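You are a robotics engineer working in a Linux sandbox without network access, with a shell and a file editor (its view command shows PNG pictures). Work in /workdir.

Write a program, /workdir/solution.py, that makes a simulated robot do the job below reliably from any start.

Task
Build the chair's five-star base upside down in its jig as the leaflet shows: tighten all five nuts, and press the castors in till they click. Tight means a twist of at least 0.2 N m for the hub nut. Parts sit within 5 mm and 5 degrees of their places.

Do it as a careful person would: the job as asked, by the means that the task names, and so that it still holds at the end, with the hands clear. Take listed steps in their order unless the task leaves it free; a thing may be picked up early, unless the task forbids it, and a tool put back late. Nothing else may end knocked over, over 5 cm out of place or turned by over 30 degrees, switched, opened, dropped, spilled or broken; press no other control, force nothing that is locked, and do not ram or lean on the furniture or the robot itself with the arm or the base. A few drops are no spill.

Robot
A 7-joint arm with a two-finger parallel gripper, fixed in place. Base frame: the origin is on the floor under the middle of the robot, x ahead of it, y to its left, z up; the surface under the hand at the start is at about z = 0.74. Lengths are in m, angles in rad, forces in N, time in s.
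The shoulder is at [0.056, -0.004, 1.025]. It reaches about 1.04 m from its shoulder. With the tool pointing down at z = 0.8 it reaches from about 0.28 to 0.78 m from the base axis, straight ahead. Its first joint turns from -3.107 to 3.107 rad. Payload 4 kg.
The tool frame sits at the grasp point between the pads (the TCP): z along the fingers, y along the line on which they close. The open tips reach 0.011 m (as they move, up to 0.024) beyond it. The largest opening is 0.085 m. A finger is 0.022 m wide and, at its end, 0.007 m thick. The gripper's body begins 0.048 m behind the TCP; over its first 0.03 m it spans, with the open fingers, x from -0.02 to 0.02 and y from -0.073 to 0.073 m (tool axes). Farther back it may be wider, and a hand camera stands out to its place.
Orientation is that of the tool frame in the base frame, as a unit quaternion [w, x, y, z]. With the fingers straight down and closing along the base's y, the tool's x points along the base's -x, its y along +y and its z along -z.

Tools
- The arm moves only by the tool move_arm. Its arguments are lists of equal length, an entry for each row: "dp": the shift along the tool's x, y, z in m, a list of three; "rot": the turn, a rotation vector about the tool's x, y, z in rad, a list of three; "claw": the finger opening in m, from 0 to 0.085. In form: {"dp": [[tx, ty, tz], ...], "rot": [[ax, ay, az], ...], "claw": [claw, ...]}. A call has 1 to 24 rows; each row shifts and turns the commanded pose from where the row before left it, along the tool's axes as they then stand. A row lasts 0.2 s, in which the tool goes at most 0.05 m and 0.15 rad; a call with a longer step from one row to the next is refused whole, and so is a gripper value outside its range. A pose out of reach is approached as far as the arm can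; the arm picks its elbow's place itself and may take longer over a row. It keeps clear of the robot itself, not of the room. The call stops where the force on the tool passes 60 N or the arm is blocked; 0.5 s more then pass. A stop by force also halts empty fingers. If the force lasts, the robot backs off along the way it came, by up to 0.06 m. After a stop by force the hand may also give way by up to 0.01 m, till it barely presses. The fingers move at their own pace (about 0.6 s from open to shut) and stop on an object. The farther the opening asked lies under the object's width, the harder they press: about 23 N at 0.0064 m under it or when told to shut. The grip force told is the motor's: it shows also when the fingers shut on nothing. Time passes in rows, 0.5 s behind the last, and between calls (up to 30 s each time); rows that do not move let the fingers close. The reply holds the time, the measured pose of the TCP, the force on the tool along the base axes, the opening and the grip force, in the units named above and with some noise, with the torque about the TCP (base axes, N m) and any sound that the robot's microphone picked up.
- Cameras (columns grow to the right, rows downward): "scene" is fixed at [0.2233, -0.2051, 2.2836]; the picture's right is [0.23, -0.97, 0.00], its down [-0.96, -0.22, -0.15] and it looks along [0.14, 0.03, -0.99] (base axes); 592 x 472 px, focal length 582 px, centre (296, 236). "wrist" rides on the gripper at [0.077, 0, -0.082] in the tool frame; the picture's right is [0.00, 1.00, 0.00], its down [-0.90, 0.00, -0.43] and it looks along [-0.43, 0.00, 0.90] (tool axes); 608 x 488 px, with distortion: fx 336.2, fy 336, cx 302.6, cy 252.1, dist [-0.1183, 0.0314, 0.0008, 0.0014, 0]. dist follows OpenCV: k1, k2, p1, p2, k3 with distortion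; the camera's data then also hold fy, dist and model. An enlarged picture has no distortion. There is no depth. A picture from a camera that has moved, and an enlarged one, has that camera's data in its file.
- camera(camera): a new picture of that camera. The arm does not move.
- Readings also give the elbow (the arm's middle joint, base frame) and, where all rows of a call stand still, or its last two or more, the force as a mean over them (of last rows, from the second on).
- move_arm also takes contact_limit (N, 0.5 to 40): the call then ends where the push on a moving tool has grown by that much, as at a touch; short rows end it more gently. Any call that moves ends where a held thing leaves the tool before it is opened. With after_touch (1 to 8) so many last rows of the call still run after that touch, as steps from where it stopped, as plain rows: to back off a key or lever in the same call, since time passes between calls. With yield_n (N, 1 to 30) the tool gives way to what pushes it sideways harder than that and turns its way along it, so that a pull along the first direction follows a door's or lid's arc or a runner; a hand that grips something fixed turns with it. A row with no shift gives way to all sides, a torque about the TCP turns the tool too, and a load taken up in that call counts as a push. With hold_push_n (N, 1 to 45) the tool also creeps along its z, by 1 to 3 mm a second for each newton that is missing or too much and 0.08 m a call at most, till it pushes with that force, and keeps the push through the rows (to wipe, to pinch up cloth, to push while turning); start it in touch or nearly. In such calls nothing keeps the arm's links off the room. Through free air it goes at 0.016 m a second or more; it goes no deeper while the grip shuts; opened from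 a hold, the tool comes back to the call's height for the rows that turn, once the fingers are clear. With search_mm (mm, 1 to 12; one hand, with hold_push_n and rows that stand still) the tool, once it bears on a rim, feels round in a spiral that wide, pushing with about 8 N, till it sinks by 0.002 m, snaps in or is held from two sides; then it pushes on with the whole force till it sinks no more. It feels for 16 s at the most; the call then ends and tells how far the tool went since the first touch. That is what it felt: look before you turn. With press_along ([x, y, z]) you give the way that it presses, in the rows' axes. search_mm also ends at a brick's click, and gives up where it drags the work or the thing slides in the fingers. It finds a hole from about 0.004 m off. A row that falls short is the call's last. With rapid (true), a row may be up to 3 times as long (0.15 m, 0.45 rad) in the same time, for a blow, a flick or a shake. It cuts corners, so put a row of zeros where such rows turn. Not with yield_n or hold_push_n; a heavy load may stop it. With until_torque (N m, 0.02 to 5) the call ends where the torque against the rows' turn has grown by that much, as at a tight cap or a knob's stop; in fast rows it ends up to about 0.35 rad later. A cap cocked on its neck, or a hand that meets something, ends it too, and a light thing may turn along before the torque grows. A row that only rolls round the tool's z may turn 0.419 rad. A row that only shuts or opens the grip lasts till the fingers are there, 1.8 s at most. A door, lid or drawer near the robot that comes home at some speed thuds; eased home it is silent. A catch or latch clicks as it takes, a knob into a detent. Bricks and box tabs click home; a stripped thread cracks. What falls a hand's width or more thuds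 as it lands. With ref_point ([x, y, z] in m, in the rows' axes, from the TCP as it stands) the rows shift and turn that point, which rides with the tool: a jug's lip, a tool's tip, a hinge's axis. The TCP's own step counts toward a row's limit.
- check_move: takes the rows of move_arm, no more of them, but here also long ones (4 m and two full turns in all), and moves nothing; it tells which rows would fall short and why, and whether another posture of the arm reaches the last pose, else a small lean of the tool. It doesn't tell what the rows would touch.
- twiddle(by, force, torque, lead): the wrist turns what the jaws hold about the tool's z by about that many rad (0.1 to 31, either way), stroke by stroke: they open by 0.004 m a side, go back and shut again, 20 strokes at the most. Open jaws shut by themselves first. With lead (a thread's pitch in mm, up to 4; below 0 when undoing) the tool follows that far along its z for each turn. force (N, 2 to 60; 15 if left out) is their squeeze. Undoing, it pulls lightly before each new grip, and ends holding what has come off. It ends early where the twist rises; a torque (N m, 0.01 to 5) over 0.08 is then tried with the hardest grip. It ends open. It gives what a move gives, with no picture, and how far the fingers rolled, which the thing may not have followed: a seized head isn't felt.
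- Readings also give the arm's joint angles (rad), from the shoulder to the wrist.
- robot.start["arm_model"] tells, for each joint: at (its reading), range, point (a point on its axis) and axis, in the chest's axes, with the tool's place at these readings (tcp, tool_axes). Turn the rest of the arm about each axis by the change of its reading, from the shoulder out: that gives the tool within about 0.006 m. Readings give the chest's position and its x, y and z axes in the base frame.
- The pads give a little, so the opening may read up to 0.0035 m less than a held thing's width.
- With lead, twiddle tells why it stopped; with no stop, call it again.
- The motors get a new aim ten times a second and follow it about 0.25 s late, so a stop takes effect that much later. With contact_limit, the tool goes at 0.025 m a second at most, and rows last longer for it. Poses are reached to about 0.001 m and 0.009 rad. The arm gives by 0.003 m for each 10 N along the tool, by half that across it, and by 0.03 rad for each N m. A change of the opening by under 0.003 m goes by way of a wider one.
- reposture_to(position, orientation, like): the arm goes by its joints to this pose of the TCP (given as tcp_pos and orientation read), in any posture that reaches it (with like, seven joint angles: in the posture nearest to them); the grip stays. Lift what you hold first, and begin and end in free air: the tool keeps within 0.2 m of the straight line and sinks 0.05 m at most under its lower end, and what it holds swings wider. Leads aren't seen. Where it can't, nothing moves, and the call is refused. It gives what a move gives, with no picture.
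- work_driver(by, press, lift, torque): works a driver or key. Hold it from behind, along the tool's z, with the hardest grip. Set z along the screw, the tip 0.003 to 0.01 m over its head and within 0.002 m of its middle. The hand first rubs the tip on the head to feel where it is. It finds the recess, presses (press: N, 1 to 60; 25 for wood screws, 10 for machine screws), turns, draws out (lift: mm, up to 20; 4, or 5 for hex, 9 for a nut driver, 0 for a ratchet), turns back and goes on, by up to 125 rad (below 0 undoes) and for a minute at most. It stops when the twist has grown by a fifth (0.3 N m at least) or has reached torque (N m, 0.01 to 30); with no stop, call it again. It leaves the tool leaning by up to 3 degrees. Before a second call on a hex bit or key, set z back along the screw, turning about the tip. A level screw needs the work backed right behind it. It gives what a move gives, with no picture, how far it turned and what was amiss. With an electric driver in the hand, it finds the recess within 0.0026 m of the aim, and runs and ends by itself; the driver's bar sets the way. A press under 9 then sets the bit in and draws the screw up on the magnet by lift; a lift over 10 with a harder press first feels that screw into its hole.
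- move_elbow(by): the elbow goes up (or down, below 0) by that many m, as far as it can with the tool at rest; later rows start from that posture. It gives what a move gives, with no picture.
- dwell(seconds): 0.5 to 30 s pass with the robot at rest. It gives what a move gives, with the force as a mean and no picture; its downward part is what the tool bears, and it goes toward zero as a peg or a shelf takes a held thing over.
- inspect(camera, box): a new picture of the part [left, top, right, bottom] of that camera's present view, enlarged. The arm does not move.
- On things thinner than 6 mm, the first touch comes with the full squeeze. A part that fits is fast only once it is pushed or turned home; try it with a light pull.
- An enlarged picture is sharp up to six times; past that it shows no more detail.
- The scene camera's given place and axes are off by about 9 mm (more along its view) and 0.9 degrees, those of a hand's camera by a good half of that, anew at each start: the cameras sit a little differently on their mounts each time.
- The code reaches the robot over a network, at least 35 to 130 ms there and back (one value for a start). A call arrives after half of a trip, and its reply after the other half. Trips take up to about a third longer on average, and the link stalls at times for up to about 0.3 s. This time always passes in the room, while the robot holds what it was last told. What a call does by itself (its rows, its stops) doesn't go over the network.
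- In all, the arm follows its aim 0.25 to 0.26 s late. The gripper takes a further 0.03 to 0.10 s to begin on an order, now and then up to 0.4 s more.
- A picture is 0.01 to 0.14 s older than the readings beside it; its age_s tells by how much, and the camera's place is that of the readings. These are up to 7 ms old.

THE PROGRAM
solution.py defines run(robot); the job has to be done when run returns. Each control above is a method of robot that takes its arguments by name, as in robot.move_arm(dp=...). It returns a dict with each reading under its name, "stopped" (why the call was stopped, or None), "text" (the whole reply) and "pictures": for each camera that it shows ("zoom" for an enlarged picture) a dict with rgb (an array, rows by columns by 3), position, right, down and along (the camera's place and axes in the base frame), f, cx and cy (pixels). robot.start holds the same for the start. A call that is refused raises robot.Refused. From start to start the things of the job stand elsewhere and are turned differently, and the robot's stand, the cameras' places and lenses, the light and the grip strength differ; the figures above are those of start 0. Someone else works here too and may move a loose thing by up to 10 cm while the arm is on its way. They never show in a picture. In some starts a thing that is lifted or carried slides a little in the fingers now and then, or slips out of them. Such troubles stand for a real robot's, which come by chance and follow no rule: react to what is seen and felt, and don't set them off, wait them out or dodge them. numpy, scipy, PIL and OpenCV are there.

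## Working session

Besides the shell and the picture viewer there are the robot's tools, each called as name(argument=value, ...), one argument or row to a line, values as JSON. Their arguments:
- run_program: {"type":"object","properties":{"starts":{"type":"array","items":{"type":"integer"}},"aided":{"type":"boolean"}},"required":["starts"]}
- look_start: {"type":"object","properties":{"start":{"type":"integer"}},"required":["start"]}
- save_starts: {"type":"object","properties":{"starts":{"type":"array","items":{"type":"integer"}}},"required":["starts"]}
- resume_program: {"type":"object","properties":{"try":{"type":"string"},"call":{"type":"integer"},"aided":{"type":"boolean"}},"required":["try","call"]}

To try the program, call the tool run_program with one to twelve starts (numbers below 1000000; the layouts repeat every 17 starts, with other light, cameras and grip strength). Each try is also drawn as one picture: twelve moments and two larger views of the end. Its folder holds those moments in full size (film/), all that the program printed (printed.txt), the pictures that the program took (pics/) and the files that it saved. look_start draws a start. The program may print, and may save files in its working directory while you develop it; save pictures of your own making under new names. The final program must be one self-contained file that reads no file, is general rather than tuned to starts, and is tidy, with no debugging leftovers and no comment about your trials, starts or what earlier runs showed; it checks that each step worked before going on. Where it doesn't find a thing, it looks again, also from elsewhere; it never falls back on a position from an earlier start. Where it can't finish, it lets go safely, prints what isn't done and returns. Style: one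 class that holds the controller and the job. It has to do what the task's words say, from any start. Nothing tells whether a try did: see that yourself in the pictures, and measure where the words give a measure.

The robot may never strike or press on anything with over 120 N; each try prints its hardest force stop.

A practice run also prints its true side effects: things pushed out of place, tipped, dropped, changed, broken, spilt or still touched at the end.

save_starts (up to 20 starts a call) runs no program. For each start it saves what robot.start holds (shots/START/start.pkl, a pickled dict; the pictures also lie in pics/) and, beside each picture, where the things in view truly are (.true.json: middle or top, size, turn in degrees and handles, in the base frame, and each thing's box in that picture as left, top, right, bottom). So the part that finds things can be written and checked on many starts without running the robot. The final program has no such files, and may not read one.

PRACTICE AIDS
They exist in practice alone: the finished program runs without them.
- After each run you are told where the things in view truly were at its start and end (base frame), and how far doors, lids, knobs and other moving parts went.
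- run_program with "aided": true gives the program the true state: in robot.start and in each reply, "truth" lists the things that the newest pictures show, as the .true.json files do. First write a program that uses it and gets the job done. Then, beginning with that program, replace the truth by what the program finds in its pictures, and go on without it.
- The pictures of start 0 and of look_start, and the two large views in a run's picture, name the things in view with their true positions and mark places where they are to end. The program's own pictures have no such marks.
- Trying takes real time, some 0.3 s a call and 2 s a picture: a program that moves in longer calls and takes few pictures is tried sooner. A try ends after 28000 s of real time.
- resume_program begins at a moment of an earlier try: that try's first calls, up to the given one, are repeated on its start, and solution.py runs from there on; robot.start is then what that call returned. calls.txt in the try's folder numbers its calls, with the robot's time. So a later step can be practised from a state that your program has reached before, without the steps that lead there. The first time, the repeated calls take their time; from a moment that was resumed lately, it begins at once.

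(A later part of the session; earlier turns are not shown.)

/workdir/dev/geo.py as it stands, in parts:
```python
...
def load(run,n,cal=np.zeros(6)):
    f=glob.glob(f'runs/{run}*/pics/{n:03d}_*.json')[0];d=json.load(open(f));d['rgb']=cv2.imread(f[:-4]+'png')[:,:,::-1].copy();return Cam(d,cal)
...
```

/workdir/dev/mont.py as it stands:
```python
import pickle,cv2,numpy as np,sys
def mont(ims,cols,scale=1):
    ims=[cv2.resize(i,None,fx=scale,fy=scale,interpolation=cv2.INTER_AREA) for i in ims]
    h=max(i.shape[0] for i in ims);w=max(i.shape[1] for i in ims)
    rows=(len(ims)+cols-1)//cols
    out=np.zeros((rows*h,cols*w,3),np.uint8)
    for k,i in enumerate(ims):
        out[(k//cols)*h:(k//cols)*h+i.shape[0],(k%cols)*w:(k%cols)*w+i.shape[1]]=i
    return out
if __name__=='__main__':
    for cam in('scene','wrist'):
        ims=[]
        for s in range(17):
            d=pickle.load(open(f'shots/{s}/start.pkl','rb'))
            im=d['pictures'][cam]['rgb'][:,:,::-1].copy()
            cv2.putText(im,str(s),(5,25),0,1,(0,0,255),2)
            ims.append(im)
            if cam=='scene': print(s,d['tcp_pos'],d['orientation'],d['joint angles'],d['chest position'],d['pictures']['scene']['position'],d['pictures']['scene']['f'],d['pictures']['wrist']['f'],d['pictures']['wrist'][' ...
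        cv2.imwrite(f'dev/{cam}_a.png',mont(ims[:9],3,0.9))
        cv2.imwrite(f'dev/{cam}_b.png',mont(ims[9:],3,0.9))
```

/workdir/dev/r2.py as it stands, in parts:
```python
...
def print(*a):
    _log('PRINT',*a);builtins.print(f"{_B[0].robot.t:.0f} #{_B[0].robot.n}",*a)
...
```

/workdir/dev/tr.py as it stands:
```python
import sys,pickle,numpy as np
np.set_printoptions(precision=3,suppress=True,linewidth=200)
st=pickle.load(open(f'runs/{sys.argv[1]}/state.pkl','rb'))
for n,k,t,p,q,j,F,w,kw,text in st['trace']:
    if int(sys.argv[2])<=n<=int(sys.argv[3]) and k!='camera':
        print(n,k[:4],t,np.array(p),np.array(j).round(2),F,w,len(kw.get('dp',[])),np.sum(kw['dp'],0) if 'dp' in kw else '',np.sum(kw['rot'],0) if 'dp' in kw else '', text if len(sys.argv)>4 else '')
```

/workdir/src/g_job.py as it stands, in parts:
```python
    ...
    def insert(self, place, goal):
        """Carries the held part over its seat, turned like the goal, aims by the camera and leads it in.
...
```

```bash
cd /workdir && python3 dev/tr.py 022_start1 34 35 t; python3 dev/tr.py 022_start3 27 66; python3 - <<'E'
import pickle,numpy as np
st=pickle.load(open('runs/022_start1/state.pkl','rb'))
for x in st['trace']:
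    if x[0] in(34,35): print(np.round(np.c_[x[8]['dp'],x[8]['rot']],3))
E
```

```text
34 move 90.4 [ 0.712 -0.502  0.785] [-0.48  1.25  0.4   0.66 -0.25  0.84 -0.29] [-0.2, 0.2, -5.1] 0.058 4 [ 0.014  0.    -0.027] [-0.  0. -0.] t: 90.4
tcp_pos: [0.7121, -0.5019, 0.7854]
orientation: [0.11, 0.865, -0.448, 0.196]
force: [-0.2, 0.2, -5.1]
wrist_torque: [0.07, -0.03, 0.0]
width: 0.058
grip_force: 36.4
joint angles: [-0.482, 1.248, 0.403, 0.663, -0.251, 0.845, -0.291]
elbow: [0.4101, -0.1913, 1.1561]
joints allow a turn about the tool's z of: [2.967, -3.665]
chest position: [-0.0001, -0.0002, 1.0247]
chest axes: [[1.0, 0.0, -0.0001], [0.0, 1.0, 0.0001], [0.0001, -0.0001, 1.0]]
stops so far: 1
stopped in row 4: the arm was blocked; the commanded pose is now the measured one
35 move 94.8 [ 0.571 -0.152  0.816] [-0.95  0.86 -0.65  1.7   0.02  0.56  1.29] [-1.0, 0.2, -6.6] 0.058 18 [-0.154 -0.306 -0.116] [ 0.799  0.039 -1.554] t: 94.8
tcp_pos: [0.5709, -0.1521, 0.8159]
orientation: [-0.093, 0.897, 0.373, 0.219]
force: [-1.0, 0.2, -6.6]
wrist_torque: [-0.04, 0.01, -0.03]
width: 0.058
grip_force: 37.1
joint angles: [-0.951, 0.859, -0.648, 1.7, 0.023, 0.564, 1.293]
elbow: [0.2359, -0.2633, 1.3039]
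joints allow a turn about the tool's z of: [5.236, -2.618]
chest position: [-0.0001, -0.0001, 1.0247]
chest axes: [[1.0, 0.0, -0.0001], [0.0, 1.0, 0.0], [0.0001, 0.0, 1.0]]
stops so far: 1
27 move 79.1 [ 0.683 -0.465  0.85 ] [-0.72  1.08 -0.24  0.78  0.26  0.94 -0.11] [-0.4, 0.1, -1.7] 0.0718 19 [-0.122 -0.331  0.162] [ 0.366  0.36  -2.012] 
29 move 80.2 [ 0.689 -0.47   0.827] [-0.72  1.13 -0.23  0.75  0.26  0.92 -0.1 ] [0.1, 0.1, -0.3] 0.0725 1 [-0.    -0.     0.024] [ 0.004  0.003 -0.003] 
30 move 82.9 [ 0.705 -0.481  0.78 ] [-0.7   1.24 -0.22  0.65  0.26  0.91 -0.09] [0.1, -0.3, 0.5] 0.072 2 [ 0.    -0.001  0.049] [-0.     0.002  0.003] 
31 move 83.7 [ 0.704 -0.48   0.779] [-0.71  1.24 -0.22  0.66  0.25  0.9  -0.1 ] [0.5, 0.6, 0.2] 0.072 1 [-0.001  0.    -0.   ] [-0.     0.     0.002] 
32 move 84.4 [ 0.704 -0.479  0.78 ] [-0.7   1.24 -0.22  0.65  0.26  0.91 -0.09] [0.6, -0.4, 0.5] 0.072 1 [ 0.001 -0.    -0.001] [-0.002 -0.    -0.006] 
33 move 85.2 [ 0.704 -0.48   0.78 ] [-0.7   1.24 -0.22  0.66  0.26  0.91 -0.09] [0.9, 0.3, -0.3] 0.072 1 [0.    0.001 0.   ] [-0.     0.001  0.002] 
34 move 86.0 [ 0.704 -0.481  0.78 ] [-0.7   1.23 -0.22  0.67  0.26  0.89 -0.09] [-0.5, -0.2, -0.2] 0.072 1 [0. 0. 0.] [-0.001  0.002  0.002] 
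35 move 87.6 [ 0.705 -0.481  0.781] [-0.7   1.23 -0.22  0.67  0.26  0.89 -0.1 ] [-0.1, -0.7, 0.3] 0.0579 1 [0. 0. 0.] [0. 0. 0.] 
36 move 88.6 [ 0.705 -0.481  0.781] [-0.7   1.23 -0.22  0.67  0.26  0.89 -0.1 ] [0.1, -0.4, 0.3] 0.0579 2 [0. 0. 0.] [0. 0. 0.] 
37 move 90.1 [ 0.704 -0.48   0.811] [-0.71  1.2  -0.26  0.65  0.29  0.95 -0.11] [0.3, -0.6, -5.6] 0.0579 4 [ 0.011  0.    -0.028] [-0. -0.  0.] 
38 move 92.9 [ 0.654 -0.288  0.825] [-0.74  0.87 -0.42  1.41  0.34  0.58  0.13] [0.5, -2.1, 0.7] 0.0685 8 [-0.112 -0.154 -0.057] [ 0.181 -0.002 -0.472] 
39 move 93.8 [ 0.653 -0.288  0.824] [-0.74  0.87 -0.41  1.4   0.34  0.58  0.13] [-1.1, -0.9, 0.0] 0.0719 1 [0. 0. 0.] [0. 0. 0.] 
40 move 95.0 [ 0.64  -0.286  0.861] [-0.77  0.8  -0.44  1.43  0.32  0.64  0.14] [0.2, -0.6, -1.1] 0.0723 3 [-0.   -0.   -0.04] [ 0. -0.  0.] 
41 move 96.0 [ 0.64  -0.286  0.861] [-0.76  0.8  -0.44  1.42  0.32  0.64  0.14] [0.9, 0.4, -0.2] 0.0853 1 [0. 0. 0.] [0. 0. 0.] 
42 move 99.6 [ 0.629 -0.275  1.054] [-0.67  0.83 -0.7   0.7   0.52  1.62  1.36] [0.7, -1.2, -0.2] 0.0853 14 [ 0.042 -0.008 -0.188] [ 0.13  -0.298 -1.242] 
44 move 105.4 [ 0.626 -0.277  1.054] [-0.57  0.8  -0.33  0.65  0.21  1.64 -1.25] [0.7, 0.2, -0.3] 0.0853 24 [-0.002  0.002 -0.   ] [ 0.171 -0.039  2.74 ] 
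45 move 106.9 [ 0.625 -0.277  1.055] [-0.54  0.76 -0.24  0.72  0.17  1.57 -1.63] [0.1, -0.4, 0.1] 0.0853 5 [ 0.  0. -0.] [0.025 0.034 0.396] 
47 move 109.8 [ 0.636 -0.328  0.959] [-0.78  0.94 -0.38  0.74  0.    1.44 -1.44] [0.6, 0.1, -0.8] 0.0853 5 [ 0.059 -0.021  0.092] [ 0.002 -0.296 -0.004] 
49 move 115.7 [ 0.53  -0.227  0.892] [ 0.24  0.6   0.96  2.29  0.95 -0.58 -1.08] [-0.9, -0.2, 0.0] 0.0853 17 [-0.121  0.068  0.025] [ 0.238  0.966 -1.487] 
51 move 120.2 [ 0.661 -0.287  0.966] [-0.24  1.06  0.97  0.54  2.32 -1.74 -2.9 ] [0.0, 0.2, -0.8] 0.0853 9 [ 0.158 -0.002 -0.005] [ 0.003 -0.748  0.002] 
53 move 124.0 [ 0.679 -0.239  0.96 ] [ 0.06  1.02  0.98  0.76  2.65 -1.5  -1.49] [-0.2, -0.4, 0.2] 0.0853 15 [ 0.026 -0.034  0.001] [-0.332 -0.224 -1.525] 
55 move 140.5 [ 0.678 -0.24   0.959] [ 0.06  1.02  0.98  0.76  2.65 -1.5  -1.49] [0.0, -0.6, 0.0] 0.0723 1 [0. 0. 0.] [0. 0. 0.] 
56 move 144.9 [ 0.645 -0.311  0.868] [-0.15  1.04  0.99  1.08  2.15 -1.32 -2.8 ] [0.5, 0.1, -0.1] 0.0723 18 [-0.035  0.054  0.097] [0.391 0.443 1.758] 
58 move 146.1 [ 0.649 -0.311  0.842] [-0.15  1.07  0.97  1.1   2.13 -1.28 -2.78] [0.4, -0.4, 0.2] 0.0723 1 [0.    0.    0.026] [ 0.001  0.002 -0.   ] 
59 move 148.6 [ 0.658 -0.31   0.794] [-0.16  1.15  0.95  1.09  2.09 -1.21 -2.76] [0.6, 0.7, 0.0] 0.0723 2 [0.    0.    0.048] [-0.001 -0.003  0.002] 
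60 move 149.3 [ 0.659 -0.31   0.793] [-0.15  1.15  0.95  1.09  2.09 -1.22 -2.78] [0.6, 0.3, 0.7] 0.0723 1 [-0.    -0.     0.001] [-0.002 -0.     0.001] 
61 move 150.1 [ 0.658 -0.309  0.794] [-0.15  1.15  0.95  1.1   2.08 -1.21 -2.76] [-0.2, -0.8, 0.0] 0.0723 1 [-0. -0.  0.] [ 0.004 -0.    -0.004] 
62 move 150.9 [ 0.658 -0.309  0.793] [-0.15  1.15  0.95  1.1   2.08 -1.21 -2.76] [-0.4, -0.6, -0.2] 0.0723 1 [0. 0. 0.] [-0.001 -0.002  0.002] 
63 move 151.6 [ 0.657 -0.311  0.792] [-0.16  1.15  0.94  1.09  2.08 -1.22 -2.78] [0.4, 0.4, 0.1] 0.0723 1 [0. 0. 0.] [-0.001 -0.002  0.002] 
64 move 152.4 [ 0.659 -0.31   0.794] [-0.15  1.15  0.95  1.09  2.09 -1.22 -2.77] [-0.1, -0.7, -0.2] 0.0723 1 [ 0.    -0.001 -0.001] [-0.002  0.004 -0.006] 
65 move 153.1 [ 0.658 -0.31   0.793] [-0.15  1.15  0.95  1.1   2.08 -1.21 -2.76] [-0.8, 0.7, 0.2] 0.0723 1 [-0.  0.  0.] [ 0.005 -0.     0.002] 
66 move 154.6 [ 0.659 -0.31   0.794] [-0.15  1.15  0.94  1.1   2.08 -1.21 -2.76] [-0.5, 0.2, 2.2] 0.0574 1 [0. 0. 0.] [0. 0. 0.] 
[[ 0.003  0.    -0.007 -0.     0.    -0.   ]
 [ 0.003  0.    -0.007 -0.     0.     0.   ]
 [ 0.003  0.    -0.007 -0.     0.     0.   ]
 [ 0.003  0.    -0.007 -0.     0.     0.   ]]
[[ 0.013  0.    -0.026  0.    -0.     0.   ]
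 [ 0.     0.     0.     0.    -0.    -0.   ]
 [-0.023 -0.013 -0.011  0.053  0.004 -0.107]
 [-0.021 -0.015 -0.01   0.054  0.003 -0.107]
 [-0.02  -0.017 -0.01   0.054  0.003 -0.107]
 [-0.015 -0.018 -0.017  0.054  0.003 -0.107]
 [-0.015 -0.019 -0.011  0.054  0.003 -0.106]
 [-0.015 -0.021 -0.007  0.054  0.003 -0.106]
 [-0.013 -0.022 -0.007  0.054  0.003 -0.106]
 [-0.012 -0.023 -0.006  0.055  0.003 -0.106]
 [-0.01  -0.023 -0.005  0.055  0.003 -0.106]
 [-0.013 -0.024  0.006  0.055  0.002 -0.106]
 [-0.006 -0.024 -0.003  0.055  0.002 -0.106]
 [-0.004 -0.024 -0.003  0.055  0.002 -0.106]
 [-0.002 -0.024 -0.003  0.056  0.002 -0.106]
 [ 0.    -0.024 -0.003  0.056  0.002 -0.106]
 [ 0.001 -0.015 -0.001  0.035  0.001 -0.066]
 [ 0.     0.     0.    -0.     0.     0.   ]]
```

```bash
cd /workdir && grep -n "blocked" runs/02[012]_start*/log.txt | cut -c1-260 | head; grep -c "" runs/022_start1/log.txt; head -8 runs/022_start1/log.txt | cut -c1-250; python3 - <<'E'
import pickle,numpy as np
for r in ('022_start1','022_start3'):
    st=pickle.load(open(f'runs/{r}/state.pkl','rb'))
    for x in st['trace']:
        if x[9]:
            l=[l for l in x[9].split('\n') if l.split(':')[0] not in ('t','tcp_pos','orientation','force','wrist_torque','width','grip_force','joint angles','elbow','chest position','chest axes','stops so far',"joints allow a turn about the tool's z of",'mean force')]
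            if l: print(r,x[0],l)
E
```

```text
runs/020_start1/log.txt:7:   71.0 #33   move_arm: heard None stopped stopped in row 4: the arm was blocked; the commanded pose is now the measured one F [-0.2, 0.5, -6.5] at [0.7122, -0.5027, 0.7847] q [-0.51, 1.246, 0.319, 0.649, -0.155, 0.848, -0.33]
runs/020_start4/log.txt:7:   77.1 #36   move_arm: heard None stopped stopped in row 4: the arm was blocked; the commanded pose is now the measured one F [-0.1, 0.4, -5.5] at [0.8108, -0.3188, 0.7836] q [-0.403, 1.243, 0.073, 0.618, -0.152, 0.902, 0.183]
runs/020_start5/log.txt:7:   75.7 #38   move_arm: heard None stopped stopped in row 4: the arm was blocked; the commanded pose is now the measured one F [1.0, -0.5, -0.3] at [0.7665, -0.4943, 0.7795] q [-0.682, 1.342, -0.11, 0.464, -0.054, 0.846, 0.339]
runs/020_start6/log.txt:7:   73.8 #34   move_arm: heard None stopped stopped in row 4: the arm was blocked; the commanded pose is now the measured one F [-0.1, -0.9, -4.8] at [0.78, -0.4423, 0.7803] q [-0.634, 1.265, -0.148, 0.642, 0.021, 0.742, 0.236]
runs/020_start8/log.txt:7:   85.9 #44   move_arm: heard None stopped stopped in row 4: the arm was blocked; the commanded pose is now the measured one F [0.3, -0.3, -4.6] at [0.7351, -0.5494, 0.7796] q [-0.632, 1.286, -0.065, 0.658, 0.429, 0.632, -0.583]
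runs/020_start9/log.txt:7:   80.0 #40   move_arm: heard None stopped stopped in row 4: the arm was blocked; the commanded pose is now the measured one F [-0.1, -1.1, -0.8] at [0.7699, -0.5005, 0.7791] q [-0.614, 1.379, -0.199, 0.384, 0.344, 0.897, -0.305]
runs/022_start1/log.txt:4:   90.4 #34   move_arm: heard None stopped stopped in row 4: the arm was blocked; the commanded pose is now the measured one F [-0.2, 0.2, -5.1] at [0.7121, -0.5019, 0.7854] q [-0.482, 1.248, 0.403, 0.663, -0.251, 0.845, -0.291]
15
   58.5 #25 stock ['jig', "jig's fittings", 'leaflet', 'rack'] [1, 5, 1, 5, 5]
   81.7 #28 pick    hub    d [-0. -1.  0.] r [0. 0. 0.] 0.82 w 0.0725 
   81.7 #28 PLAN hub at [ 0.72  -0.509  0.77 ] att 0 cost 0.07 place 0 pinch [0.    0.    0.032] lean 0.48 -> att 0 at [ 0.574 -0.15   0.782] lean 0.48
   90.4 #34   move_arm: heard None stopped stopped in row 4: the arm was blocked; the commanded pose is now the measured one F [-0.2, 0.2, -5.1] at [0.7121, -0.5019, 0.7854] q [-0.482, 1.248, 0.403, 0.663, -0.251, 0.845, -0.291]
   94.8 #36 grip    hub    d [-1.   0.5 -0.3] r [0.002 0.005 0.001] 0.85 w 0.0580 
  109.0 #50 lead    hub    d [ 0.3 -0.6  7.2] r [-0.001  0.001 -0.001] -0.05 w 0.0580 
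  110.7 #51 lead    hub    d [0.8 0.2 6.1] r [0.    0.001 0.008] -0.19 w 0.0580 
  112.5 #52 lead    hub    d [-0.1 -0.   5.1] r [ 0.001  0.001 -0.001] 0.01 w 0.0580 
022_start1 34 ['stopped in row 4: the arm was blocked; the commanded pose is now the measured one']
022_start3 90 ['out of reach, approached as far as the arm can: row 9 (row 9: joint 6, 7 at its end (1 is at the shoulder); short by 0.009 m and 0.14 rad)']
022_start3 91 ['out of reach, approached as far as the arm can: row 2 (row 2: joint 6, 7 at its end (1 is at the shoulder); short by 0.025 m and 0.0 rad)']
```

```bash
cd /workdir && sed -n '/def travel/,/def re/p' src_020/d_move.py | head -60; for n in 5 9 8; do sed -n '6,9p' runs/020_start$n/log.txt | cut -c1-250; done; sed -n 36,44p runs/020_start9/calls.txt; python3 - <<'E'
import json,glob,numpy as np
for n in range(17):
    t=json.load(open(glob.glob(f'shots/{n}/pics/*scene.true.json')[0]))
    t=t if isinstance(t,list) else t.get('things',t)
    print(n,[(x['name'][-5:],round(float(np.hypot(x['centre'][0]-.056,x['centre'][1])),2)) for x in t if np.hypot(x['centre'][0]-.056,x['centre'][1])>.74 and 'castor' not in x['name']],end=' ')
E
```

```text
    def travel(self, target):
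        """Rises, swings round the first joint and sinks to the target, turning the hand the way its last joint allows."""
        def coordinates(tool, roll):
            bearing, distance = polar(tool[:3, 3])
            level = hand_pose((0, 0, 0), yaw(tool))
            return np.r_[bearing, distance, tool[2, 3], roll + wrap(yaw(tool) - bearing - roll),
                         rotation(inv(level) @ tool)]

        start, end = coordinates(self.tool, self.roll), coordinates(target, 0.0)
        if abs(end[3]) > 2.9 and abs(end[3] - start[3]) > np.pi and abs(start[3]) > 2:
            end[3] -= 2 * np.pi * np.sign(end[3])
        corners, height = np.array([start, start, end, end]), self.clear_height(target)
        corners[1:3, 2] = np.maximum(corners[1:3, 2], height)
        step, path = 0.03 if self.held else 0.042, [self.tool]
        for before, after in zip(corners, corners[1:]):
            for point in np.linspace(before, after, int(norm((after - before) * [200, 200, 200, 50, 50, 50, 50])) + 2):
                tool = self.within_reach(hand_pose(around(*point[:3]), point[0] + point[3]) @ pose(turn=point[4:]))
                row = inv(path[-1]) @ tool
                if norm(row[:3, 3]) > step - 0.003 or norm(rotation(row)) > 0.115:
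                    path.append(tool)
            path.append(tool)
        stopped = self.follow(path[1:])
        error = inv(self.tool) @ tool
        if stopped and (norm(error[:3, 3]) > 0.015 or norm(rotation(error)) > 0.05):
            if norm(self.force) > 15 or self.tool[2, 3] < height - 0.01:
                raise RuntimeError(f"the arm was stopped on its way: {stopped}")
            self.repose(self.within_reach(raised(tool, max(0.0, height + 0.06 - tool[2, 3]))))
            self.straight(tool)

    def repose(self, target):
   60.0 #25 pick    hub    d [0.2 0.2 0. ] r [0.    0.    0.002] 0.78 w 0.0726
   75.7 #38   move_arm: heard None stopped stopped in row 4: the arm was blocked; the commanded pose is now the measured one F [1.0, -0.5, -0.3] at [0.7665, -0.4943, 0.7795] q [-0.682, 1.342, -0.11, 0.464, -0.054, 0.846, 0.339]
   80.2 #40 grip    hub    d [ 2.2 -0.1  2.2] r [-0.019  0.103  0.017] 0.84 w 0.0576
   86.6 #44 lead    hub    d [0.6 0.2 7.2] r [0.    0.004 0.002] -0.03 w 0.0576
   64.5 #27 pick    hub    d [-1.6 -0.9  0. ] r [ 0.     0.    -0.005] 0.74 w 0.0722
   80.0 #40   move_arm: heard None stopped stopped in row 4: the arm was blocked; the commanded pose is now the measured one F [-0.1, -1.1, -0.8] at [0.7699, -0.5005, 0.7791] q [-0.614, 1.379, -0.199, 0.384, 0.344, 0.897, -0.305]
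   85.0 #42 grip    hub    d [-0.3  0.9  1.1] r [-0.029  0.086  0.034] 0.81 w 0.0561
   98.7 #55 lead    hub    d [0.2 0.5 7.7] r [ 0.     0.    -0.005] 0.08 w 0.0561
   70.1 #29 pick    hub    d [-1.7 -0.4  0. ] r [ 0.     0.    -0.005] 0.74 w 0.0723
   85.9 #44   move_arm: heard None stopped stopped in row 4: the arm was blocked; the commanded pose is now the measured one F [0.3, -0.3, -4.6] at [0.7351, -0.5494, 0.7796] q [-0.632, 1.286, -0.065, 0.658, 0.429, 0.632, -0.583]
   88.5 #45   move_arm: heard None stopped stopped in row 11: the held thing left the tool; the commanded pose is now the measured one F [1.8, 1.4, -0.6] at [0.7036, -0.3781, 0.8618] q [-0.401, 0.862, 0.072, 1.356, 0.524, 0.365, -0.82]
hub 0: the hub slipped out of the fingers
36 74.0 s move_arm
37 74.8 s move_arm
38 76.5 s move_arm
39 78.2 s move_arm
40 80.0 s move_arm
41 85.0 s move_arm
42 85.0 s camera
43 86.4 s move_arm
44 87.9 s move_arm
0 [('e hub', 0.82)] 1 [('e hub', 0.83), ('plate', 0.76)] 2 [('e hub', 0.75), ('r leg', 0.78)] 3 [('e hub', 0.8), ('plate', 0.74)] 4 [('e hub', 0.82), ('r leg', 0.84)] 5 [('e hub', 0.87), ('plate', 0.78)] 6 [('e hub', 0.85), ('r leg', 0.84)] 7 [('e hub', 0.79), ('plate', 0.78)] 8 [('e hub', 0.88)] 9 [('e hub', 0.88)] 10 [('e hub', 0.84), ('plate', 0.78)] 11 [('e hub', 0.83), ('r leg', 0.83)] 12 [('e hub', 0.88)] 13 [('e hub', 0.88)] 14 [('e hub', 0.85), ('plate', 0.76)] 15 [('e hub', 0.88), ('plate', 0.8)] 16 [('e hub', 0.83), ('plate', 0.76)] 
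```

```bash
cd /workdir && export OMP_NUM_THREADS=1 OPENBLAS_NUM_THREADS=1 && grep -h " lead \| low " runs/020_start3/log.txt | grep low | cut -c1-120 | awk '{print $4, $(NF-2)}' | tr '\n' ';'; grep -h "click " runs/020_start3/log.txt | head -3; python3 - <<'E'
import cv2,glob,sys
sys.path.insert(0,'dev')
from mont import mont
cv2.imwrite('dev/v.png',mont([cv2.imread(f) for f in sorted(glob.glob('runs/021_start1/pics/*zoom.png'))],3,.6))
E
```

```text
hub -5.57;leg -1.86;leg -2.37;leg -1.9;leg -2.59;leg -1.51;clamp -1.54;nut 1.81;nut 0.38;nut 2.06;nut 1.84;nut 3.24; 1641.3 #550 click   castor d [-0.6  0.2  5.9] r [0.001 0.003 0.001] 0.3 w 0.0526
 1642.5 #551 click   castor d [-0.3  0.   5.1] r [0.003 0.002 0.004] -0.06 w 0.0526
 1643.6 #552 click   castor d [-0.3  0.   4.8] r [0.003 0.002 0.004] 0.5 w 0.0526
```

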